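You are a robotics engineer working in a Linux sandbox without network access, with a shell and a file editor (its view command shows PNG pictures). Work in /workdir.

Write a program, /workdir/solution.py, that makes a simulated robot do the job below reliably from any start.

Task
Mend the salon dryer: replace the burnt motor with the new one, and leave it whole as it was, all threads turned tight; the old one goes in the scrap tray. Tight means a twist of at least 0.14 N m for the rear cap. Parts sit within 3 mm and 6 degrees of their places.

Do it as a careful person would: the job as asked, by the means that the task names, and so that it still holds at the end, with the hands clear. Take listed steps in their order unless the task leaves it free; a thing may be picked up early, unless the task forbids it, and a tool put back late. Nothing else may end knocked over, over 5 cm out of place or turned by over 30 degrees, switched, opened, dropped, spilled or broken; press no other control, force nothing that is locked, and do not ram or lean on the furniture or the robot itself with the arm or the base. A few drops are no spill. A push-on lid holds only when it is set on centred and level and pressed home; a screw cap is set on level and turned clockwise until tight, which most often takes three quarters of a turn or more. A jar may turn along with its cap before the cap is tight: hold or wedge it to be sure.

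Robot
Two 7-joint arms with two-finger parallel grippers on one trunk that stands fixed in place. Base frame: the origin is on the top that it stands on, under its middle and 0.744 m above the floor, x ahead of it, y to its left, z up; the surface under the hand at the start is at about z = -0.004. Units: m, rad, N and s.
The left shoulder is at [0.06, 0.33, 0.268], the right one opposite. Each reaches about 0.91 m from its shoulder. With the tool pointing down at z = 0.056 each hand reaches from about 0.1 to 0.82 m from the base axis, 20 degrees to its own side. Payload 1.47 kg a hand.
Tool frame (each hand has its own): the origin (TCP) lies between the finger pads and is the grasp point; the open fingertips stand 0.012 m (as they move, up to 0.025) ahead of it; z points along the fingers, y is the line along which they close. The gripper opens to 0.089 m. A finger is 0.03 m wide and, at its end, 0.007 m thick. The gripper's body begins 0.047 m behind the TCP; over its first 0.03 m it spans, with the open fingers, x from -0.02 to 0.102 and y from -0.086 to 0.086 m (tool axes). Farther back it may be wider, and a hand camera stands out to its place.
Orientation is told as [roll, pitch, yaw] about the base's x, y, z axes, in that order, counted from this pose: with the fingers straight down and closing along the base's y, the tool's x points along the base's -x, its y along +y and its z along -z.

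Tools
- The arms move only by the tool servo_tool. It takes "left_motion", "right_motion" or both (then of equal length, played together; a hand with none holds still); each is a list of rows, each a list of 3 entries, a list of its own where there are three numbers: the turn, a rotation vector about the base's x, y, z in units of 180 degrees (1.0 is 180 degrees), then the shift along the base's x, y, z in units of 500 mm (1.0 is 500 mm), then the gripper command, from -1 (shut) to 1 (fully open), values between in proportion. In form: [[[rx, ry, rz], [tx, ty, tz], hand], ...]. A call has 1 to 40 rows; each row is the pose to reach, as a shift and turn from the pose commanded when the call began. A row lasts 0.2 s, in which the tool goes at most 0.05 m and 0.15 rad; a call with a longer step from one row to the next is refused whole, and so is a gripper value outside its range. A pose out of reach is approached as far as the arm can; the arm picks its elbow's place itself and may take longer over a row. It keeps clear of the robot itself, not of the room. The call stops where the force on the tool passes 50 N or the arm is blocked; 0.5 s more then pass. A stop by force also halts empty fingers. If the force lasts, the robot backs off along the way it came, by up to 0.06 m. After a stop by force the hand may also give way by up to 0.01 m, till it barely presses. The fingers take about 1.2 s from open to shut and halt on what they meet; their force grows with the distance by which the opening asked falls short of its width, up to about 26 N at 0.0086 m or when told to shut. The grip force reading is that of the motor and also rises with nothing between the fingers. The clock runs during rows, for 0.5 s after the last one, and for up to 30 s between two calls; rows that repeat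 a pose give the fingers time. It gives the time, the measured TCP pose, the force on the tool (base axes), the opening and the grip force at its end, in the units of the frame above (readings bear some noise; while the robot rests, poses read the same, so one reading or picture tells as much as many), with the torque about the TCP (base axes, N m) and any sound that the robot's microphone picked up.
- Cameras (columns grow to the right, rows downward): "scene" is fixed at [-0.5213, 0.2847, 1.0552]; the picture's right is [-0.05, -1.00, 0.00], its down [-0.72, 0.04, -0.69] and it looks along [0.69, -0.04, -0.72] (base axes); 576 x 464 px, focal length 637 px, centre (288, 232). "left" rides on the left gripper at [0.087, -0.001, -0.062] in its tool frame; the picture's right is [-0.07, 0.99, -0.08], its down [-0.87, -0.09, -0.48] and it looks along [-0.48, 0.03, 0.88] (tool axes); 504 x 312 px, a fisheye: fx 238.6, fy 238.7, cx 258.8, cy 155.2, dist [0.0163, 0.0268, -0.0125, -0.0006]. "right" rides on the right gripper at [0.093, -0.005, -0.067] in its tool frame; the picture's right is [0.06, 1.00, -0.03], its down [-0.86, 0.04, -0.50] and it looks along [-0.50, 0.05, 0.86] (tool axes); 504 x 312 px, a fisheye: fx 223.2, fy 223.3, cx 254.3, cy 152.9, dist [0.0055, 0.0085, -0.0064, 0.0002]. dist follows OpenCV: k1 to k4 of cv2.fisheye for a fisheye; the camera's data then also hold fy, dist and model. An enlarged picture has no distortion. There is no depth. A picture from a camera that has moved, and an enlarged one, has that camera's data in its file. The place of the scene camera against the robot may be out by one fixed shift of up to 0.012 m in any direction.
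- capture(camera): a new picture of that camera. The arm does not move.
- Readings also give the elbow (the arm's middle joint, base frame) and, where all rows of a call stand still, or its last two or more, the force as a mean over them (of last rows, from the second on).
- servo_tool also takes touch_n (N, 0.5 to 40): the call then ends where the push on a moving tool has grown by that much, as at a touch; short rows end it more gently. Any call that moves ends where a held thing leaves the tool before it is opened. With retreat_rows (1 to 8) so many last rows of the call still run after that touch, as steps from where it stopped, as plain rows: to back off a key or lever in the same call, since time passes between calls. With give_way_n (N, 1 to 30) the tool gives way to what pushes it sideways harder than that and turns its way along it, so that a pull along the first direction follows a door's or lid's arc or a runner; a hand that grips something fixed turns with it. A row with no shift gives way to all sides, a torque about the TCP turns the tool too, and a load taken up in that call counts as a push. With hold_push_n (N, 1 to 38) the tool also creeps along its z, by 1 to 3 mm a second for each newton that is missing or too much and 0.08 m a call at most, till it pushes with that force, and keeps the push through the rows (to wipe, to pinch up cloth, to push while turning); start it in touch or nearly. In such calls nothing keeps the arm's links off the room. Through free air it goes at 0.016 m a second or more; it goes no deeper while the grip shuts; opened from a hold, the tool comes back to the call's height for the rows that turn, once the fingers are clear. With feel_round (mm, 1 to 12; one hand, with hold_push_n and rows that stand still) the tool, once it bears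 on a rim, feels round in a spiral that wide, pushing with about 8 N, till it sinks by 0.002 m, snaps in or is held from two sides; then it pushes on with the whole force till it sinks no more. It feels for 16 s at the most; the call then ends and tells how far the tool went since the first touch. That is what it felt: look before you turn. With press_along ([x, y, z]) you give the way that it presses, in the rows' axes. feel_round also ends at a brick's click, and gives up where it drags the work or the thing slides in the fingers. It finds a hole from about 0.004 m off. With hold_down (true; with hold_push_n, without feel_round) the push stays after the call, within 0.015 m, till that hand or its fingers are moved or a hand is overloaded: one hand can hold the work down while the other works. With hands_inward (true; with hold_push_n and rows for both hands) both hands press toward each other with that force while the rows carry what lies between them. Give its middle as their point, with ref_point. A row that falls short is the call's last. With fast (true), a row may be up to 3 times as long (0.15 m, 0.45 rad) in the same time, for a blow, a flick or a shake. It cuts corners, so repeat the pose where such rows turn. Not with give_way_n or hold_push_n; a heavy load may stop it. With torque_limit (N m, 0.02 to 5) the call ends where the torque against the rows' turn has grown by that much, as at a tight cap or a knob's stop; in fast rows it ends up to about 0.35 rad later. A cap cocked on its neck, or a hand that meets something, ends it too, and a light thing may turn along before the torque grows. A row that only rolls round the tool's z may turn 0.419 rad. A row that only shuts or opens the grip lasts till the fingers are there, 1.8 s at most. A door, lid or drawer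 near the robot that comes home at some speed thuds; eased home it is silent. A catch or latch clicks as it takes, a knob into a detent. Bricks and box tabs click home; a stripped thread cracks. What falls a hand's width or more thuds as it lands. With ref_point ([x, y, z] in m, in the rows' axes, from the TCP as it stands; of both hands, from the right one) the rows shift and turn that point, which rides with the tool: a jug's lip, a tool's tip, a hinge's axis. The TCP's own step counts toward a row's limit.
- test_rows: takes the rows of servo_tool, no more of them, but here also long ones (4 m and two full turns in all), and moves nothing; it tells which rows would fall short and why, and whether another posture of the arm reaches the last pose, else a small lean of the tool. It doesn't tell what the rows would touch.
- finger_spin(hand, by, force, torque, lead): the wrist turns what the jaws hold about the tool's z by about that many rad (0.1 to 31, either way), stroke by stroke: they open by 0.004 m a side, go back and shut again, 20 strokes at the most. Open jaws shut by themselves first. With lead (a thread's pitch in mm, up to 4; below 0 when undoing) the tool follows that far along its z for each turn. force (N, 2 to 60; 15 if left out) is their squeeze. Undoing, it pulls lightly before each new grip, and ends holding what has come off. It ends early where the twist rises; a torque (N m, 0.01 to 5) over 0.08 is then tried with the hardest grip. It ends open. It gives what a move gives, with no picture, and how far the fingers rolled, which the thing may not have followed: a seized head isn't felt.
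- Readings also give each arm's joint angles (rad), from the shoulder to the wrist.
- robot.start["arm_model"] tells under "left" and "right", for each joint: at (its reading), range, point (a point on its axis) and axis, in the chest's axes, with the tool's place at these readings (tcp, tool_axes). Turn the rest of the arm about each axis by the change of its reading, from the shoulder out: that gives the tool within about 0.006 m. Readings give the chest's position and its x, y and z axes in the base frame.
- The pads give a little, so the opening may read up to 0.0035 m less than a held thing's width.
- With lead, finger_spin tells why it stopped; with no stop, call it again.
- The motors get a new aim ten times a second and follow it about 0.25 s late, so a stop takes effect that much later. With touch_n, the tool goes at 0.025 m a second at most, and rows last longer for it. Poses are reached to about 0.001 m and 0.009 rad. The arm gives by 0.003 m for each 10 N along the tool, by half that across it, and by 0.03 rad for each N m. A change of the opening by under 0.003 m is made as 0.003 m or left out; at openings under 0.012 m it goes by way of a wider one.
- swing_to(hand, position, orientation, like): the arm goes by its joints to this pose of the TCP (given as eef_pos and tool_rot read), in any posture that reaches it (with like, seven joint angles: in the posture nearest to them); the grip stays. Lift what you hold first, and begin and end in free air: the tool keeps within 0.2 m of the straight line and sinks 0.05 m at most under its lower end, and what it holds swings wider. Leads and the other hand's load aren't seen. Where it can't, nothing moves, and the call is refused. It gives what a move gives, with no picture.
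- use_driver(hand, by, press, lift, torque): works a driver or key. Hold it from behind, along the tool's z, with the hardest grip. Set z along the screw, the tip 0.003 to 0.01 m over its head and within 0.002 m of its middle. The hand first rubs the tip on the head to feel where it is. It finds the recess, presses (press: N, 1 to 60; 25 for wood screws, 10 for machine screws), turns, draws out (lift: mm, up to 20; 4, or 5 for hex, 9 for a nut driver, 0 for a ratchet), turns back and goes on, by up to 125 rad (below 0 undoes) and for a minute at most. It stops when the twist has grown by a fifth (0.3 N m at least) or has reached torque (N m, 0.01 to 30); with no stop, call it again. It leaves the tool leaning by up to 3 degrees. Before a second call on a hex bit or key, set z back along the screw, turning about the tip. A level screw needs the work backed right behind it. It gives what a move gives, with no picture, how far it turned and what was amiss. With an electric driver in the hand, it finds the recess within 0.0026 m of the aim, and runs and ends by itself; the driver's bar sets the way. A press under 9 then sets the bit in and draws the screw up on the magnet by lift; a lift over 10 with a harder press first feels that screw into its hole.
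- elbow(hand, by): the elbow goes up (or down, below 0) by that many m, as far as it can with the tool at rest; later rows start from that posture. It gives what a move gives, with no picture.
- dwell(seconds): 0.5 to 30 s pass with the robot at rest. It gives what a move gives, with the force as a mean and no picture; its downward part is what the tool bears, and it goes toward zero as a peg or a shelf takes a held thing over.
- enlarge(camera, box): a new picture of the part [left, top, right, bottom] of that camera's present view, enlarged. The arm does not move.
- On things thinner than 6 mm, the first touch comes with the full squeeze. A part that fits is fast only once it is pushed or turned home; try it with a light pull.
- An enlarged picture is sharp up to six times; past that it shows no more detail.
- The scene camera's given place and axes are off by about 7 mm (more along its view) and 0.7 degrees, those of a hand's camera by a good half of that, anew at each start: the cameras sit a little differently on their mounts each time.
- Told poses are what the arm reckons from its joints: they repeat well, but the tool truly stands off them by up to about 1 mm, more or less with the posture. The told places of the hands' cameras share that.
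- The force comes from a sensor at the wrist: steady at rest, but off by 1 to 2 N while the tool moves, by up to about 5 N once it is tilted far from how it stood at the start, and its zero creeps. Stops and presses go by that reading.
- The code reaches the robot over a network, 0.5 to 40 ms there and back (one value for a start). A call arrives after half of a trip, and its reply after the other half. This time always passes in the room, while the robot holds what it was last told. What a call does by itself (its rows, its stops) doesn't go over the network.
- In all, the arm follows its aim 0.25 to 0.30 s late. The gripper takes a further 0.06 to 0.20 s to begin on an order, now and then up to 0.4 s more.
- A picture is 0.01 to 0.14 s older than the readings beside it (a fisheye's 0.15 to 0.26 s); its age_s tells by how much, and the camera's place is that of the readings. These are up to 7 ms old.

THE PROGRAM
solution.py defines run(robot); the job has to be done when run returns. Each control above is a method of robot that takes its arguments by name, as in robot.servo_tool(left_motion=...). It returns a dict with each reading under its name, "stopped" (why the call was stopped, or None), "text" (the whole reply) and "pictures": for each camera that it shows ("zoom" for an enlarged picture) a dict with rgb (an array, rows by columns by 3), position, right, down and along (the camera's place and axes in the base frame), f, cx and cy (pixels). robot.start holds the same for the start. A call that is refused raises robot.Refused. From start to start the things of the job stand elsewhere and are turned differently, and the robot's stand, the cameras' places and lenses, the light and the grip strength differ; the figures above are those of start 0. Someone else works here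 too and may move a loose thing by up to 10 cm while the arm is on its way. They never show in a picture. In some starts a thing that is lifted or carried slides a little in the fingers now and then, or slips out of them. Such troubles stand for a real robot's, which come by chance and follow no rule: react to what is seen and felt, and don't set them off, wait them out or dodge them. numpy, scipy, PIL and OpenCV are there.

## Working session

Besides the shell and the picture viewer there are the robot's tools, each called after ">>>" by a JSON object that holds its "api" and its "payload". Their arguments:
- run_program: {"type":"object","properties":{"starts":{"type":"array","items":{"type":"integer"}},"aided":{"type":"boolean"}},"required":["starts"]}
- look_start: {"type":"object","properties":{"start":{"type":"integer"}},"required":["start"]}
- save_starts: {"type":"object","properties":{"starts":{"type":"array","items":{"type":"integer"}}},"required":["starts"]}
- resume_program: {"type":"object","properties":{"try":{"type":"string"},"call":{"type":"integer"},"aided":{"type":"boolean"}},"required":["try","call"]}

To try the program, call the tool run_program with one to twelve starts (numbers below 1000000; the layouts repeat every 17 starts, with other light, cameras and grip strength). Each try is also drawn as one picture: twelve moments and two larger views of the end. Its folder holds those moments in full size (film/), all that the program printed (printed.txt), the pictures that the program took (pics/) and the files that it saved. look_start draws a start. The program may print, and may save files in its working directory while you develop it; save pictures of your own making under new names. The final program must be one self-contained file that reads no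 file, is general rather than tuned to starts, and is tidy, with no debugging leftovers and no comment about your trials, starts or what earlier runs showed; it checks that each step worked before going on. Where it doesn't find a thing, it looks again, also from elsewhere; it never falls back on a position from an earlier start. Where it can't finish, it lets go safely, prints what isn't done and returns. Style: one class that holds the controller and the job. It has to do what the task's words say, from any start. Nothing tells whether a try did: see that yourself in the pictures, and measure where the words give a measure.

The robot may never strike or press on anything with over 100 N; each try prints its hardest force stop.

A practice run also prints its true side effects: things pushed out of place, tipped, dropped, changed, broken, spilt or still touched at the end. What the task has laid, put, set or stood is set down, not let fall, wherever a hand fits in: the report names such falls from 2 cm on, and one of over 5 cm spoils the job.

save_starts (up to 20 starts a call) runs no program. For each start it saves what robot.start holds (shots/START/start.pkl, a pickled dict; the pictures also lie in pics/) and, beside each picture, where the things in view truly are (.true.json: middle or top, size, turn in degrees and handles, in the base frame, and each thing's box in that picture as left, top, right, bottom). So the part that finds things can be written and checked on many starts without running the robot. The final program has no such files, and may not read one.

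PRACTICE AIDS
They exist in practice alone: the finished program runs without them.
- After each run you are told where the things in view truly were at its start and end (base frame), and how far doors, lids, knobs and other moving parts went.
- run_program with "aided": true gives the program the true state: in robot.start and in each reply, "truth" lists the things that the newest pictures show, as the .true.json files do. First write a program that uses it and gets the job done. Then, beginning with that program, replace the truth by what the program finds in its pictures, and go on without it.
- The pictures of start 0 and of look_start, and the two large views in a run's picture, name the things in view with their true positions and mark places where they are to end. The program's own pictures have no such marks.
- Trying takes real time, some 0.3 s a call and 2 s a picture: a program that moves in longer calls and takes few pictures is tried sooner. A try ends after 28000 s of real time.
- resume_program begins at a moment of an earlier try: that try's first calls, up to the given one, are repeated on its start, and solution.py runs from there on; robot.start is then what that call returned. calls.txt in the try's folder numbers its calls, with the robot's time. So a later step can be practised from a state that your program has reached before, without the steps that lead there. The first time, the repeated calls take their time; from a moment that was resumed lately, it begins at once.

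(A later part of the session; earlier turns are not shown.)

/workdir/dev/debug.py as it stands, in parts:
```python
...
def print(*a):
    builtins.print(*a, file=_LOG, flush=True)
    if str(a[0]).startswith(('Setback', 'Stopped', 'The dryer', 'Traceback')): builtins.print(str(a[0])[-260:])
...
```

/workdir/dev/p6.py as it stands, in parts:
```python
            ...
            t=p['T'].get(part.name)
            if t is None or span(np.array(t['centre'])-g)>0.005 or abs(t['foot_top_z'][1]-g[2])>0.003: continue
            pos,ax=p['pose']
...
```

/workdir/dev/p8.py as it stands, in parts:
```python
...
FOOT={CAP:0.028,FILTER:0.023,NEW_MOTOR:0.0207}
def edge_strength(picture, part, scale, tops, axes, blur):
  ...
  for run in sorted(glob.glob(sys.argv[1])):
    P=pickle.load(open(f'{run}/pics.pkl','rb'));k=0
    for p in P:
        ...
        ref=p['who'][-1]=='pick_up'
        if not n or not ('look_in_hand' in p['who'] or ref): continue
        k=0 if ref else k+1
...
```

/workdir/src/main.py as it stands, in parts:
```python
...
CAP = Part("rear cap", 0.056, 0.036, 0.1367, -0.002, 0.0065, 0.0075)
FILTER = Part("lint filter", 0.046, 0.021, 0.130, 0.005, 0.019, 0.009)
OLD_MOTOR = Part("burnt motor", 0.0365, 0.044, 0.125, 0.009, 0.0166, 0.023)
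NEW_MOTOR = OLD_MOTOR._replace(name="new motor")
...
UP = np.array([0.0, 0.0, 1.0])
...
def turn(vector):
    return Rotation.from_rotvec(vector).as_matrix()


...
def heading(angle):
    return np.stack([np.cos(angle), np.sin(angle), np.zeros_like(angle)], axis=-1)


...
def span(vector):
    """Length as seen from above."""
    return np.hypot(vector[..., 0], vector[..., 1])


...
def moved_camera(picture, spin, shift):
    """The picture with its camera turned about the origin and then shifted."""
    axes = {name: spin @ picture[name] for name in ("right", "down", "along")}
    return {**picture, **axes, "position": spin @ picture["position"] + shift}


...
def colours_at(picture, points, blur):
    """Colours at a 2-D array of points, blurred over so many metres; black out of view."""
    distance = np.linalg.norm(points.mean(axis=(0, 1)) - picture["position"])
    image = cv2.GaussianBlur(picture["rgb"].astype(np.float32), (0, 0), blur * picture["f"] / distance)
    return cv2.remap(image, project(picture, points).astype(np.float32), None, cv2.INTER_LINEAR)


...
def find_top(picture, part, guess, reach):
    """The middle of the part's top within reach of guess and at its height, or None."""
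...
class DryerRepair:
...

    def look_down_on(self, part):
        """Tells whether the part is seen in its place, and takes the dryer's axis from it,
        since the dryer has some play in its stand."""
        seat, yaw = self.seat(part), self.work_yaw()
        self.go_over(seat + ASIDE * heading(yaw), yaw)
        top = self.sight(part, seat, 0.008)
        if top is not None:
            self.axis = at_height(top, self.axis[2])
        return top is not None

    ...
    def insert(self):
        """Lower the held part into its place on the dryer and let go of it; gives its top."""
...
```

```bash
cd /workdir && cat > dev/p9.py <<'E'
import sys;sys.path.insert(0,'dev')
from p8 import *
def fit_held(picture, part, scale, top, lean):
    best=(0,)
    slides=np.arange(-0.008,0.014,0.0003)[:,None]*turn([0,lean,0])[:,2]
    pivot=np.array([top[0],0,0.016])
    for tilt in np.arange(-0.24,0.241,0.008):
        tops=pivot+(top+slides-pivot)@turn([0,tilt,0]).T
        sc=edge_strength(picture,part,scale,tops,turn([0,lean+tilt,0]),0.0008)
        best=max(best,(sc.max(),tilt,tops[sc.argmax()]))
    return best
S=collections.defaultdict(list)
for run in sorted(glob.glob('runs/02[89]_start*')+glob.glob('runs/019_start[0456]')):
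    P=pickle.load(open(f'{run}/pics.pkl','rb'));k=0
    for p in P:
        n,top,lean,_=p['held']
        if n and p['who'][-1]=='pick_up': top0,lean0=top,lean;k=0
        if not n or not 'look_in_hand' in p['who']: continue
        k+=1
        if k>2: continue
        pos,ax=p['pose'];pic=moved_camera(p['pic'],ax.T,-ax.T@pos)
        part={q.name:q for q in(CAP,FILTER,NEW_MOTOR)}[n];t0=time.time();T=p['T'][n]
        s,tilt,tp=fit_held(pic,part,p['scale'],top0,lean0)
        mid=tp+turn([0,lean0+tilt,0])@UP*part.height*p['scale']/2
        err=(mid-ax.T@(np.array(T['centre'])-pos))*1000
        S[n].append(f"{run[14:]}: dz{(tp-top0)[2]*1000:.1f} l{np.degrees(tilt):.1f} s{s:.2f} e{err[0]:.1f},{err[2]:.1f} t{T['tilt']}")
for n in S: print(n,' | '.join(S[n]))
print(time.time()-t0)
# level filter
bad=0;N=0
for run in sorted(glob.glob('runs/02[89]_start*')+glob.glob('runs/019_start[0456]')):
    for p in pickle.load(open(f'{run}/pics.pkl','rb')):
        t=p['T'].get('lint filter')
        if not p['args'] or not t or t['tilt']>1 or 'look_in_hand' in p['who'] or not('pick_up' in p['who'] or 'look_down_on' in p['who'] or p['who'][-2]=='fit'): continue
        g=p['args'][0]
        if span(np.array(t['centre'])-g)>0.006 or abs(t['foot_top_z'][1]-g[2])>0.003: continue
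        r=find_top(p['pic'],FILTER,g,0.012);N+=1
        if r is None or span(r-t['centre'])>0.002: print(run,p['n'],p['who'][-2:],r,t['centre'])
print(N)
E
python dev/p9.py
```

```text
new motor 0: dz0.7 l-0.5 s0.63 e0.8,0.1 t0 | 0: dz1.0 l-1.4 s0.69 e-0.1,0.7 t2 | 4: dz0.1 l-0.9 s0.64 e0.5,-0.4 t0 | 5: dz0.1 l-0.9 s0.62 e1.2,-0.6 t8 | 6: dz8.4 l0.0 s0.70 e-0.2,0.1 t7 | 6: dz8.8 l-4.1 s0.58 e-1.3,-0.2 t107 | 6: dz5.5 l-0.9 s0.69 e0.3,1.4 t1 | 0: dz0.7 l0.0 s0.66 e0.4,0.3 t0 | 1: dz0.4 l0.5 s0.65 e0.7,-0.2 t0 | 14: dz1.0 l0.0 s0.66 e0.1,0.2 t0 | 2: dz1.0 l0.5 s0.70 e-0.1,1.3 t0 | 7: dz13.2 l-10.5 s0.63 e-4.1,13.3 t0 | 9: dz-0.2 l0.0 s0.66 e1.1,-0.0 t0 | 10: dz0.7 l0.5 s0.69 e0.5,-0.3 t0 | 12: dz-0.5 l1.4 s0.67 e1.2,-1.1 t0 | 13: dz13.7 l-13.3 s0.62 e-4.4,13.6 t8 | 14: dz0.4 l0.0 s0.68 e-0.4,-0.2 t0 | 16: dz0.7 l2.8 s0.59 e2.0,0.1 t17 | 18: dz0.1 l0.5 s0.64 e1.4,-0.1 t17 | 7: dz1.0 l-0.5 s0.69 e0.4,0.9 t0 | 8: dz7.6 l-0.5 s0.69 e-0.4,0.0 t0
lint filter 0: dz1.0 l2.8 s0.63 e-0.2,0.6 t0 | 4: dz-0.8 l0.9 s0.65 e-0.2,-0.5 t0 | 5: dz-0.2 l1.4 s0.63 e-0.4,-0.2 t0 | 6: dz0.7 l0.9 s0.68 e-0.5,0.3 t1 | 0: dz0.4 l1.8 s0.66 e-0.5,0.0 t0 | 1: dz0.1 l1.4 s0.67 e-0.1,0.1 t0 | 14: dz0.4 l1.8 s0.66 e-1.3,-0.5 t0 | 2: dz0.4 l0.9 s0.67 e-0.5,-0.0 t0 | 7: dz0.4 l2.3 s0.66 e-0.0,0.0 t0 | 9: dz0.1 l1.4 s0.66 e0.1,-0.2 t0 | 10: dz0.1 l1.8 s0.61 e0.5,-1.4 t1 | 10: dz-0.4 l8.3 s0.60 e0.5,-1.0 t8 | 10: dz-1.7 l1.8 s0.60 e-0.0,-1.0 t1 | 10: dz-2.0 l2.3 s0.59 e-0.2,-1.1 t1 | 10: dz0.4 l1.8 s0.61 e0.4,-1.3 t0 | 10: dz-2.0 l2.8 s0.58 e0.1,-1.3 t3 | 10: dz0.1 l1.8 s0.59 e0.3,-0.5 t0 | 10: dz0.1 l1.8 s0.58 e0.6,-0.6 t1 | 10: dz0.1 l1.8 s0.61 e-0.7,-1.0 t0 | 10: dz0.1 l1.8 s0.59 e-0.7,-0.6 t1 | 12: dz0.1 l1.4 s0.67 e0.2,-1.2 t0 | 13: dz0.4 l1.8 s0.65 e0.4,-0.1 t0 | 14: dz-0.2 l1.8 s0.65 e-0.7,-1.3 t0 |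 16: dz0.1 l2.8 s0.59 e1.8,0.1 t0 | 18: dz0.1 l1.4 s0.64 e-0.1,0.5 t0 | 7: dz0.1 l2.3 s0.66 e-0.1,0.1 t0 | 8: dz0.4 l0.5 s0.63 e-0.0,-0.2 t0
rear cap 4: dz0.1 l2.3 s0.78 e-0.4,-0.5 t0 | 5: dz0.4 l2.3 s0.78 e0.0,-0.3 t0 | 6: dz-3.5 l1.8 s0.80 e-0.2,0.3 t0 | 0: dz0.7 l2.3 s0.78 e-0.5,0.5 t0 | 0: dz1.0 l2.3 s0.78 e-0.9,1.1 t0 | 1: dz0.7 l2.8 s0.79 e-0.0,0.5 t0 | 2: dz0.7 l1.8 s0.82 e-0.7,1.2 t0 | 9: dz3.4 l2.8 s0.79 e-0.1,-0.7 t1 | 12: dz1.0 l2.8 s0.80 e0.1,0.3 t0 | 13: dz0.4 l2.8 s0.76 e0.3,-0.4 t0 | 13: dz-2.9 l2.8 s0.79 e-0.2,0.4 t0 | 14: dz0.7 l2.8 s0.78 e-0.9,-0.8 t0 | 14: dz-0.5 l2.3 s0.75 e0.1,-1.3 t0 | 14: dz0.1 l2.8 s0.76 e-0.7,-0.5 t0 | 14: dz-0.2 l3.2 s0.75 e-1.0,-1.0 t0 | 14: dz0.7 l3.2 s0.77 e-1.5,-0.3 t0 | 16: dz0.4 l2.3 s0.74 e0.7,0.2 t0 | 16: dz0.7 l3.2 s0.74 e1.1,0.6 t0 | 18: dz0.7 l2.3 s0.77 e-0.5,0.5 t0 | 18: dz1.0 l2.8 s0.75 e-0.2,1.2 t0 | 7: dz0.4 l2.8 s0.75 e0.6,0.8 t0 | 8: dz1.0 l1.8 s0.81 e-0.9,1.0 t0
0.31964731216430664
runs/019_start0 183 ['fit', 'pick_up'] None [0.384, 0.293, 0.006]
runs/028_start0 268 ['set_in', 'pick_up'] None [0.384, 0.293, 0.006]
105
```

```bash
cd /workdir && cat > dev/p10.py <<'E'
import sys;sys.path.insert(0,'dev')
from p8 import *
D=collections.defaultdict(list)
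for run in sorted(glob.glob('runs/02[89]_start*')):
    P=pickle.load(open(f'{run}/pics.pkl','rb'));k=0
    for p in P:
        n,top,lean,_=p['held']
        if n and p['who'][-1]=='pick_up': k=0
        if not n or not 'look_in_hand' in p['who']: continue
        k+=1;T=p['T'][n]
        if k>1 or T['tilt']>0: continue
        pos,ax=p['pose'];pic=moved_camera(p['pic'],ax.T,-ax.T@pos)
        if abs((pos+ax@top)[2]-T['foot_top_z'][1])<0.0015: D[n].append((pic,top,p['scale']))
def strength(n,r,d,ways):
    o=[]
    for pic,top,sc in D[n]:
        a,b=(np.log(15+colours_at(pic,top+(r[:,None,None]*sc+s)*ways+d[:,None,None]*sc*UP,0.0002)) for s in(-.0004,.0004))
        st=np.linalg.norm(a-b,axis=-1);o.append((st/(st+.25)).mean(1))
    return np.mean(o,0)
from scipy.signal import find_peaks
def pk(v,s): return ' '.join(f'{v[i]*1000:.1f}:{s[i]:.2f}' for i in find_peaks(s,prominence=0.04)[0])
for part in FOOT:
    n=part.name;r=np.arange(0.003,0.033,0.0001)
    print(n,len(D[n]))
    for nm,a in(('near',np.linspace(-.8,.8,20)),('side',np.r_[np.linspace(1.2,1.9,10),-np.linspace(1.2,1.9,10)]),('far',np.linspace(2.4,3.9,20))): print('  top',nm,pk(r,strength(n,r,0*r,heading(a))))
    d=np.arange(0.003,0.055,0.0002)
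    print('  wall',pk(d,strength(n,0*d+FOOT[part],d,heading(np.linspace(-1.1,1.1,24)))))
E
python dev/p10.py
```

```text
rear cap 13
  top near 6.6:0.80 9.0:0.46 11.9:0.69 14.1:0.62 17.2:0.67 19.5:0.61 22.6:0.69 24.0:0.63 26.6:0.41
  top side 6.4:0.89 8.7:0.71 11.6:0.74 14.0:0.75 16.9:0.76 19.2:0.74 22.2:0.77 24.1:0.69 26.5:0.58
  top far 6.5:0.83 8.3:0.75 11.6:0.70 13.8:0.77 17.0:0.73 19.0:0.78 22.2:0.76 23.6:0.82 26.1:0.68
  wall 4.0:0.31 8.2:0.35 35.4:0.68
lint filter 16
  top near 4.8:0.39 18.7:0.56 22.1:0.53 23.7:0.36 31.0:0.26
  top side 3.9:0.41 4.9:0.41 7.9:0.40 9.3:0.39 11.0:0.39 18.9:0.69 21.9:0.73 28.4:0.28
  top far 18.8:0.48 21.6:0.51
  wall 20.4:0.71
new motor 10
  top near 9.3:0.44 16.5:0.60 29.1:0.42 31.6:0.41
  top side 7.2:0.59 16.5:0.60 17.7:0.65 21.1:0.41
  top far 5.9:0.57 16.5:0.65 27.9:0.09
  wall 10.6:0.50 15.2:0.64 42.6:0.69
```

```bash
cd /workdir && wc -l src/main.py && sed -n 1,520p src/main.py
```

```text
1030 src/main.py
"""Mend the salon dryer: swap its burnt motor for the new one and close it again.

The left hand does the work and its camera finds everything; the right hand holds
the dryer down while parts are pulled out of it. Units: m, rad, N and s.
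"""
from collections import namedtuple
from contextlib import suppress

import cv2
import numpy as np
from scipy import ndimage
from scipy.optimize import least_squares
from scipy.spatial.transform import Rotation

# A round part in nominal sizes. width: where it is gripped; seat: its top over the table when
# fitted; grip: the TCP over its top; ring: the radius of a sharp circle on its top;
# entered: no higher than this over its seat, it has passed the rim of the dryer's neck.
Part = namedtuple("Part", "name width height seat grip ring entered")
CAP = Part("rear cap", 0.056, 0.036, 0.1367, -0.002, 0.0065, 0.0075)
FILTER = Part("lint filter", 0.046, 0.021, 0.130, 0.005, 0.019, 0.009)
OLD_MOTOR = Part("burnt motor", 0.0365, 0.044, 0.125, 0.009, 0.0166, 0.023)
NEW_MOTOR = OLD_MOTOR._replace(name="new motor")
MOTORS = (OLD_MOTOR, NEW_MOTOR)
NECK = Part("dryer's neck", 0.049, 0.009, 0.1095, None, 0.024, None)

HANDLE_TOP = 0.075        # over the table
HOLD_POINT = 0.075        # along the handle, from the dryer's axis
TRAY_FLOOR = 0.004
TRAY_RIM = 0.025
THREAD_PITCH = 0.003
TIGHT = 0.28              # N m, twice what the task asks

FULL_GAP = 0.089
FINGERTIP = 0.024         # ahead of the TCP when nearly shut
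TRAVEL = 0.22             # TCP over the table: a held part clears the dryer
HOVER = 0.05              # TCP over a part for a close look
ASIDE = 0.07              # TCP beside a point for the camera to look straight down on it
COLUMN_ROOM = 0.19        # the wrist keeps this far from the arm's own column
STROKE = 4.8              # roll of the wrist between two grips of the cap
SURVEY = (0.3, -0.35, -1.0)   # bearings from the left shoulder for looking over the table
TRIES = 5

UP = np.array([0.0, 0.0, 1.0])
FINGERS_DOWN = np.diag([-1.0, 1.0, -1.0])

Setback = InterruptedError    # a step went wrong, but may be tried again
Stuck = RuntimeError          # the job cannot go on


# ------------------------------------------------------------------ geometry

def turn(vector):
    return Rotation.from_rotvec(vector).as_matrix()


def turn_between(start, end):
    return Rotation.from_matrix(end @ start.T).as_rotvec()


def heading(angle):
    return np.stack([np.cos(angle), np.sin(angle), np.zeros_like(angle)], axis=-1)


def bearing(vector):
    return float(np.arctan2(vector[1], vector[0]))


def span(vector):
    """Length as seen from above."""
    return np.hypot(vector[..., 0], vector[..., 1])


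def at_height(point, z):
    return np.array([point[0], point[1], z])


def level_grid(centre, half, step):
    ticks = np.arange(-round(half / step), round(half / step) + 1) * step
    x, y = np.meshgrid(ticks, ticks, indexing="ij")
    return centre + np.stack([x, y, np.zeros_like(x)], axis=-1)


def grid_step(grid):
    return grid[1, 0, 0] - grid[0, 0, 0]


def tool_axes(yaw, lean=0.0):
    """Fingers down; a lean above zero tips the wrist toward the camera's side."""
    return turn(yaw * UP) @ turn([0.0, -lean, 0.0]) @ FINGERS_DOWN


def hand_outline(gap):
    """Points on the underside of a hand and its camera, in the tool frame."""
    fingers = [(x, side * (gap / 2 + out), z) for x in (-0.015, 0.015) for side in (-1, 1)
               for out, z in ((0.007, 0.022), (0.018, -0.015), (0.042, -0.047))]
    camera = [(x, y, z) for x, z in ((0.07, -0.05), (0.102, -0.047), (0.112, -0.08)) for y in (-0.02, 0.02)]
    body = [0.05 * way - back * UP for way in heading(np.arange(8) * np.pi / 4) for back in (0.1, 0.17, 0.24)]
    return np.array(fingers + camera + body)


def arm_pose(model, joints):
    """TCP, tool axes, joint points and joint axes, in the chest's frame."""
    spin, shift, points, axes = np.eye(3), np.zeros(3), [], []
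    turns = turn(np.array(model["axis"]) * (joints - model["at"])[:, None])
    for point, axis, step in zip(np.array(model["point"]), model["axis"], turns):
        points.append(spin @ point + shift)
        axes.append(spin @ axis)
        shift = shift + spin @ (point - step @ point)
        spin = spin @ step
    return spin @ model["tcp"] + shift, spin @ np.transpose(model["tool_axes"]), np.array(points), np.array(axes)


def arm_posture(model, position, axes):
    """Joint angles with the elbow up for a pose in the chest's frame, or None."""
    joints = np.array([bearing(position - model["point"][0]) * model["axis"][0][2], -0.2, 0, 2.2, 0, 1.1, 0])
    _, reached, _, hinges = arm_pose(model, joints)
    joints[6] = turn_between(reached, axes) @ hinges[6]
    for _ in range(40):
        tcp, reached, points, hinges = arm_pose(model, joints)
        error = np.r_[position - tcp, 0.3 * turn_between(reached, axes), -0.3 * joints[2]]
        if np.abs(error).max() < 1e-5:
            joints[6] = (joints[6] + np.pi) % (2 * np.pi) - np.pi
            low, high = np.transpose(model["range"])
            return joints if np.all((joints > low + 0.08) & (joints < high - 0.08)) else None
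        slope = np.vstack([np.cross(hinges, tcp - points).T, 0.3 * hinges.T, 0.3 * np.eye(7)[2]])
        change = np.linalg.solve(slope.T @ slope + 1e-5 * np.eye(7), slope.T @ error)
        joints += change * min(1.0, 0.4 / np.abs(change).max())
    return None


# -------------------------------------------------------------------- vision

def moved_camera(picture, spin, shift):
    """The picture with its camera turned about the origin and then shifted."""
    axes = {name: spin @ picture[name] for name in ("right", "down", "along")}
    return {**picture, **axes, "position": spin @ picture["position"] + shift}


def project(picture, points):
    rays = points - picture["position"]
    x, y, z = (rays @ picture[name] for name in ("right", "down", "along"))
    if picture.get("model") == "fisheye":
        off_axis = np.hypot(x, y) + 1e-12
        angle = np.minimum(np.arctan2(off_axis, z), 1.5)
        gain = angle * np.polyval([*picture["dist"][::-1], 1.0], angle ** 2) / off_axis
    else:
        gain = 1.0 / np.maximum(z, 1e-4)
    return np.stack([picture["cx"] + picture["f"] * gain * x,
                     picture["cy"] + picture.get("fy", picture["f"]) * gain * y], axis=-1)


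def colours_at(picture, points, blur):
    """Colours at a 2-D array of points, blurred over so many metres; black out of view."""
    distance = np.linalg.norm(points.mean(axis=(0, 1)) - picture["position"])
    image = cv2.GaussianBlur(picture["rgb"].astype(np.float32), (0, 0), blur * picture["f"] / distance)
    return cv2.remap(image, project(picture, points).astype(np.float32), None, cv2.INTER_LINEAR)


def window_mean(image, window, weights=1.0):
    return cv2.filter2D(image.astype(np.float32), -1, (weights * window / window.sum()).astype(np.float32))


def peaks(scores, grid, least, apart, count):
    """The grid's best points, best first."""
    scores, found = scores.copy(), []
    while len(found) < count and scores.max() > least:
        found.append(grid[np.unravel_index(scores.argmax(), scores.shape)])
        scores[span(grid - found[-1]) < apart] = least
    return found


def bare_table(picture, grid, sample):
    """Where the grid shows the plain colour that prevails among its sample cells."""
    colours = colours_at(picture, grid, 0.003)
    logs = np.log(colours + 8)
    light = logs.mean(axis=-1)
    tint = logs[..., [0, 2]] - logs[..., [1]]
    sample = sample & (colours.max(axis=-1) > 40)
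    if not sample.any():
        return sample
    return ((span(tint - np.median(tint[sample], axis=0)) < 0.13)
            & (np.abs(light - np.median(light[sample])) < 0.6)
            & (ndimage.morphological_gradient(light, 3) < 0.15))


def reddish(picture, grid):
    red, green, blue = np.moveaxis(colours_at(picture, grid, 0.001), -1, 0)
    return (red > 1.6 * green + 10) & (red > blue)


def shade(part, colours):
    """The channel that rises outward across the part's ring."""
    red, green, blue = np.moveaxis(colours, -1, 0)
    if part is FILTER:
        return (blue - red) / (blue + red + 30)
    if part is NECK:
        return (red - green) / (red + green + 90)
    light = np.log(colours.mean(axis=-1) + 10)
    return -light if part is CAP else light


def likeness(image, pattern, window, floor):
    """Normalised correlation within a window; contrast under floor counts for little."""
    pattern = (pattern - pattern[window].mean()) / pattern[window].std()
    match = window_mean(image, window, pattern.real)
    if np.iscomplexobj(pattern):
        match = np.hypot(match, window_mean(image, window, pattern.imag))
    spread = np.maximum(window_mean(image ** 2, window) - window_mean(image, window) ** 2, 0)
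    return match / np.sqrt(spread + floor ** 2)


def top_scores(picture, part, grid):
    """How much each point of a level grid looks like the middle of the part's top."""
    step = grid_step(grid)
    image = shade(part, colours_at(picture, grid, max(step / 2, 0.0007 if part is FILTER else 0)))
    window = max(0.022, part.ring + 0.002)
    offsets = level_grid(0.0, window, step)
    r, angle = span(offsets), np.arctan2(offsets[..., 1], offsets[..., 0])
    if part not in MOTORS:
        return likeness(image, 1.0 * (r > part.ring), r < window, 0.1)
    blades = likeness(image, np.exp(11j * (angle - 25 * r)), (r > 0.009) & (r < 0.0155), 0.05)
    hub_and_rim = likeness(image, 1.0 * ((r < 0.0075) | (r > part.ring - 0.0004)), r < 0.018, 0.05)
    return 1.5 * np.sqrt(ndimage.maximum_filter(blades, round(0.004 / step)) * np.maximum(hub_and_rim, 0))


def ring_edge(picture, part, centre, axes, play):
    """Points where the part's ring shows, in the plane through centre with these axes."""
    radii = part.ring + np.arange(-play, play, 0.0001)
    spokes = heading(np.linspace(0, 2 * np.pi, 180, endpoint=False)) @ axes.T
    image = shade(part, colours_at(picture, centre + spokes[:, None] * radii[:, None], 0.0001))
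    rise = ndimage.gaussian_filter(image, (1, 2), order=(0, 1), mode=("wrap", "nearest"))
    return centre + spokes * radii[rise.argmax(axis=1), None]


def fit_level_ring(picture, part, centre):
    """Middle and radius of the part's ring at the height of centre; None if it doesn't show."""
    for play in (0.004, 0.0025):
        edge = ring_edge(picture, part, centre, np.eye(3), play)
        fit = least_squares(lambda v: span(edge[:, :2] - v[:2]) - v[2],
                            [*centre[:2], np.median(span(edge - centre))], loss="cauchy", f_scale=play / 12)
        centre = at_height(fit.x, centre[2])
    if np.mean(np.abs(fit.fun) < 0.0004) < 0.6 or abs(fit.x[2] / part.ring - 1) > 0.15:
        return None
    return centre, fit.x[2]


def fit_held_ring(picture, part, centre, lean, radius):
    """Middle and lean of a ring of known radius between the fingers, and the share of it
    that shows. All is in the tool frame; the part can only tip about the tool's y."""
    eye = picture["position"]

    def misfit(pose, rays):
        normal = turn([0, pose[3], 0])[:, 2]
        hits = eye + rays * ((pose[:3] - eye) @ normal / (rays @ normal))[:, None]
        return np.linalg.norm(hits - pose[:3], axis=1) - radius

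    pose, leeway = np.r_[centre, lean], np.array([0.012, 0.003, 0.005, 0.35])
    bounds = pose - leeway, pose + leeway
    for play in (0.005, 0.004, 0.003, 0.002):
        edge = ring_edge(picture, part, pose[:3], turn([0, pose[3], 0]), play)
        fit = least_squares(misfit, pose, args=(edge - eye,), loss="cauchy", f_scale=play / 12,
                            bounds=bounds, x_scale=[1, 1, 1, 30], gtol=None, max_nfev=40)
        pose = fit.x
    return pose[:3], pose[3], np.mean(np.abs(fit.fun) < 0.0004)


def find_top(picture, part, guess, reach):
    """The middle of the part's top within reach of guess and at its height, or None."""
    grid = level_grid(guess, reach + 0.028, 0.0007)
    scores = top_scores(picture, part, grid) * (span(grid - guess) < reach)
    for peak in peaks(scores, grid, 0.42, 0.01, 4):
        ring = fit_level_ring(picture, part, peak)
        if ring is None:
            continue
        red, _, blue = colours_at(picture, level_grid(ring[0], 0.004, 0.001), 0.001).mean(axis=(0, 1))
        if part not in MOTORS or (red > 1.45 * blue) == (part is OLD_MOTOR):
            return ring[0]
    return None


def find_handle(pictures, centre):
    """The bearing of the red strip that leaves the dryer's axis in all the pictures."""
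    grid = level_grid(centre, 0.15, 0.002)
    red = np.mean([reddish(picture, grid) for picture in pictures], axis=0)

    def contrast(angle):
        along, across = (grid - centre) @ heading(angle), np.abs((grid - centre) @ heading(angle + np.pi / 2))
        strip = (along > 0.04) & (along < 0.135)
        return red[strip & (across < 0.015)].mean() - 0.5 * red[strip & (across > 0.02) & (across < 0.035)].mean()

    return max(np.radians(np.arange(-180, 180)), key=contrast)


def find_tray(picture, grid):
    """Middle and half width of the one red patch that is as broad as the tray, or None."""
    red = ndimage.binary_fill_holes(ndimage.binary_closing(reddish(picture, grid), iterations=2))
    depth = ndimage.distance_transform_edt(np.pad(red, 1))[1:-1, 1:-1] * grid_step(grid)
    if not 0.043 < depth.max() < 0.075:
        return None
    return np.median(grid[depth > depth.max() - 0.002], axis=0), depth.max()


class DryerRepair:
    """The controller of both arms, and the job."""

    def __init__(self, robot):
        self.robot = robot
        self.state = robot.start
        self.chest = np.array(robot.start["chest position"])
        self.models = robot.start["arm_model"]
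        self.aim = {hand: self.pose(hand) for hand in self.models}      # commanded poses
        self.gap = {hand: FULL_GAP for hand in self.models}             # commanded openings
        self.mount = np.zeros(6)        # turn and shift of the left camera off its told place
        self.lens = self.in_tool_frame(robot.start["pictures"]["left"])
        self.table = 0.0                # the robot stands on the table; measured by touch later
        self.scale = 1.0
        self.map = level_grid(self.shoulder("left") + 0.25 * heading(SURVEY[1]), 0.56, 0.004)
        self.bare = self.free = None    # cells of the map that show the table; that do so for sure
        self.bench = None               # the table with what stands on it
        self.axis = self.handle = self.tray = None
        self.on_dryer = {CAP, FILTER, OLD_MOTOR}    # parts that may be on the dryer
        self.places = {}                # tops of the parts that stand outside it
        self.dryer_held = False
        self.held = None                # the part in the left hand ...
        self.held_top = self.held_lean = None       # ... how it sits there, in the tool frame ...
        self.held_ring = None           # ... and how its ring looked then: offset from its top, radius

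    # ---------------------------------------------------------------- moving

    def call(self, control, **arguments):
        try:
            return getattr(self.robot, control)(**arguments)
        except self.robot.Refused as refusal:
            raise Setback(f"{control} was refused: {refusal}") from refusal

    def pose(self, hand):
        axes = Rotation.from_euler("xyz", self.state[f"{hand}_tool_rot"]).as_matrix() @ FINGERS_DOWN
        return np.array(self.state[f"{hand}_eef_pos"]), axes

    def shoulder(self, hand):
        return at_height(self.chest + self.models[hand]["point"][0], 0.0)

    def mid_yaw(self, hand, point):
        """The tool's yaw at this point with the wrist in the middle of its roll."""
        return bearing(point - self.shoulder(hand)) + np.pi

    def posture(self, hand, position, axes):
        return arm_posture(self.models[hand], position - self.chest, axes)

    def row(self, hand, shift, spin):
        return [(spin / np.pi).tolist(), (shift / 0.5).tolist(), float(2 * self.gap[hand] / FULL_GAP - 1)]

    def servo(self, hand, shift=0 * UP, spin=0 * UP, pace=0.04, spin_pace=0.14, rest=0, **options):
        """Shift and turn the tool. Tells whether a touch or torque that was asked for ended it."""
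        count = int(np.ceil(max(np.linalg.norm(shift) / pace, np.linalg.norm(spin) / spin_pace, 1)))
        rows = [self.row(hand, shift * k / count, spin * k / count) for k in range(1, count + 1)]
        self.state = self.call("servo_tool", **{f"{hand}_motion": rows + rows[-1:] * rest}, **options)
        stopped = self.state["stopped"] or ""
        felt = "as much as was asked" in stopped or "torque grew" in stopped
        (start, start_axes), (position, axes) = self.aim[hand], self.pose(hand)

        def planned(share):
            return start + share * shift, turn(share * spin) @ start_axes

        def miss(pose):
            return np.linalg.norm(np.r_[pose[0] - position, 0.1 * turn_between(pose[1], axes)])

        aim = min(map(planned, np.linspace(0, 1, 400)), key=miss) if felt else planned(1.0)
        if "hold_push_n" in options:
            aim = at_height(aim[0], position[2]), aim[1]
        astray = bool(stopped) != felt or miss(aim) > 0.012
        self.aim[hand] = (position, axes) if astray or "measured one" in stopped else aim
        if astray:
            raise Setback(stopped or f"the {hand} hand fell short")
        return felt

    def move(self, hand, position, axes=None, **options):
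        start, start_axes = self.aim[hand]
        spin = 0 * UP if axes is None else turn_between(start_axes, axes)
        return self.servo(hand, position - start, spin, **options)

    def move_clear(self, hand, position, axes=None):
        """Move slowly through what should be free air."""
        if self.move(hand, position, axes, touch_n=7):
            raise Setback(f"the {hand} hand met something")

    def lower(self, hand, z, force):
        """Go down until the push has grown by force, to z at most. Tells whether it touched."""
        drop = z - self.aim[hand][0][2]
        return self.servo(hand, drop * UP, pace=max(0.002, abs(drop) / 38), touch_n=force)

    def over(self, point, height=TRAVEL):
        """The place so high over a point of the table, or as near as the left arm's column allows."""
        out = point - self.shoulder("left")
        return at_height(self.shoulder("left") + max(span(out), COLUMN_ROOM) * heading(bearing(out)),
                         self.table + height)

    def rise(self, height=TRAVEL):
        """Lift the left hand straight up, and then away from the arm's column if close to it."""
        position = self.aim["left"][0]
        goal = self.over(position, height)
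        if position[2] < goal[2] - 0.1 and span(goal - position) > 0.002:
            self.move("left", position + 0.035 * UP)
        if position[2] < goal[2] - 0.005:
            self.move("left", goal)

    def grip(self, hand, gap):
        gap = min(gap, FULL_GAP)
        if gap != self.gap[hand]:
            self.gap[hand] = gap
            self.servo(hand)

    def swing(self, hand, position, axes):
        joints = self.posture(hand, position, axes)
        if joints is None:
            raise Setback(f"a pose is out of the {hand} arm's reach")
        angles = Rotation.from_matrix(axes @ FINGERS_DOWN).as_euler("xyz")
        self.state = self.call("swing_to", hand=hand, position=position.tolist(),
                               orientation=angles.tolist(), like=joints.tolist())
        self.aim[hand] = self.pose(hand) if self.state["stopped"] else (position, axes)
        if self.state["stopped"]:
            raise Setback(self.state["stopped"])

    def in_reach(self, hand, poses):
        start, start_axes = self.aim[hand]
        rows = [self.row(hand, position - start, turn_between(start_axes, axes)) for position, axes in poses]
        return "fall short" not in self.call("test_rows", **{f"{hand}_motion": rows})["text"]

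    def go_over(self, point, yaw):
        self.rise()
        self.swing("left", self.over(point), tool_axes(yaw))

    def go_to_lookout(self, azimuth):
        self.rise(0.33)
        self.swing("left", self.shoulder("left") + 0.32 * heading(azimuth) + 0.42 * UP,
                   tool_axes(azimuth + np.pi, -0.3))

    def park_right(self):
        position, rest = self.aim["right"][0], self.shoulder("right") + 0.22 * heading(0.9) + 0.55 * UP
        self.dryer_held = False
        if position[2] < 0.44:
            self.move("right", at_height(position, 0.45))
        if np.linalg.norm(position - rest) > 0.01:
            self.swing("right", rest, tool_axes(0.2))

    def obstacles(self, target):
        """Tops of what stands round a target: the dryer, the tray, loose parts, the arm's
        column, and a slope like the leaflet's wherever the table was not seen."""
        unseen = ndimage.binary_dilation(~self.bench, iterations=10,
                                         mask=~self.bare & (span(self.map - target) > 0.04))
        heights = np.minimum(ndimage.distance_transform_edt(unseen) * grid_step(self.map) * 1.75, 0.3)
        offsets = self.map - self.axis
        along, across = offsets @ heading(self.handle), offsets @ heading(self.handle + np.pi / 2)
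        shapes = [(span(offsets) < 0.035, CAP.seat - 0.01),
                  ((along > 0) & (along < 0.195) & (np.abs(across) < 0.03), HANDLE_TOP + 0.01),
                  (span(self.map - self.shoulder("left")) < 0.055, 0.3)]
        if span(self.tray[0] - target) > self.tray[1]:
            shapes.append((span(self.map - self.tray[0]) < 1.2 * self.tray[1], TRAY_RIM))
        shapes += [(span(self.map - top) < 0.028, part.height)
                   for part, top in self.places.items() if span(top - target) > 0.02]
        for inside, height in shapes:
            heights = np.maximum(heights, inside * height)
        keep = (heights > 0) & (span(self.map - target) < 0.2)
        return np.c_[self.map[keep][:, :2], self.table + heights[keep]][::2]

    def reach_for(self, target, gap, leans=(0.0, 0.15, -0.15, 0.3, -0.3)):
        """Go over a TCP target on the table; gives the yaw and lean with which it is best reached."""
        tops, outline = self.obstacles(target), hand_outline(gap)
        middle = self.mid_yaw("left", target)

        def merit(way):
            offsets = (target + outline @ tool_axes(*way).T)[:, None] - tops
            room = np.where(offsets[..., 2] > 0, np.linalg.norm(offsets, axis=-1), span(offsets))
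            return min(room.min(initial=1.0), 0.03) - 0.03 * abs(way[1]) - 0.001 * abs(way[0] - middle)

        ways = [(middle + roll, lean) for roll in np.linspace(-2.8, 2.8, 29) for lean in leans]
        for yaw, lean in sorted(ways, key=merit, reverse=True):
            axes = tool_axes(yaw, lean)
            if span(target - 0.3 * axes[:, 2] - self.shoulder("left")) < COLUMN_ROOM - 0.005:
                continue
            try:
                self.go_over(target, yaw)
            except Setback:
                if self.state["stopped"]:
                    raise
                continue
            if self.in_reach("left", [(target + height * UP, axes) for height in (HOVER - 0.005, -0.003)]):
                return yaw, lean
        raise Setback("the left hand finds no way down to the table there")

    # --------------------------------------------------------------- looking

    def in_tool_frame(self, picture):
        position, axes = self.pose("left")
        return moved_camera(picture, axes.T, -axes.T @ position)

    def placed(self, picture, pose, mount):
        """A picture told in the tool frame, put right for the mount and into the base frame."""
        return moved_camera(moved_camera(picture, turn(mount[:3]), mount[3:]), pose[1], pose[0])

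    def photo(self, point=None, radius=None):
        """A picture of the left camera at rest, enlarged round a point if one is given."""
        self.state = self.call("dwell", seconds=0.5)
        if point is None:
            picture = self.call("capture", camera="left")["pictures"]["left"]
        else:
            view = self.placed(self.lens, self.pose("left"), self.mount)
            rim = project(view, point + radius * heading(np.arange(16) * np.pi / 8))
            size = view["rgb"].shape[1::-1]
            low, high = np.clip(rim.min(axis=0), 0, size), np.clip(rim.max(axis=0), 0, size)
            if min(high - low) < 16:
                return self.photo()
            box = [int(edge) for edge in (*low, *high)]
            picture = self.call("enlarge", camera="left", box=box)["pictures"]["zoom"]
        return self.placed(self.in_tool_frame(picture), self.pose("left"), self.mount)

    def sight(self, part, guess, reach):
        return find_top(self.photo(guess, reach + 0.03), part, guess, reach)

    def map_at(self, height):
```

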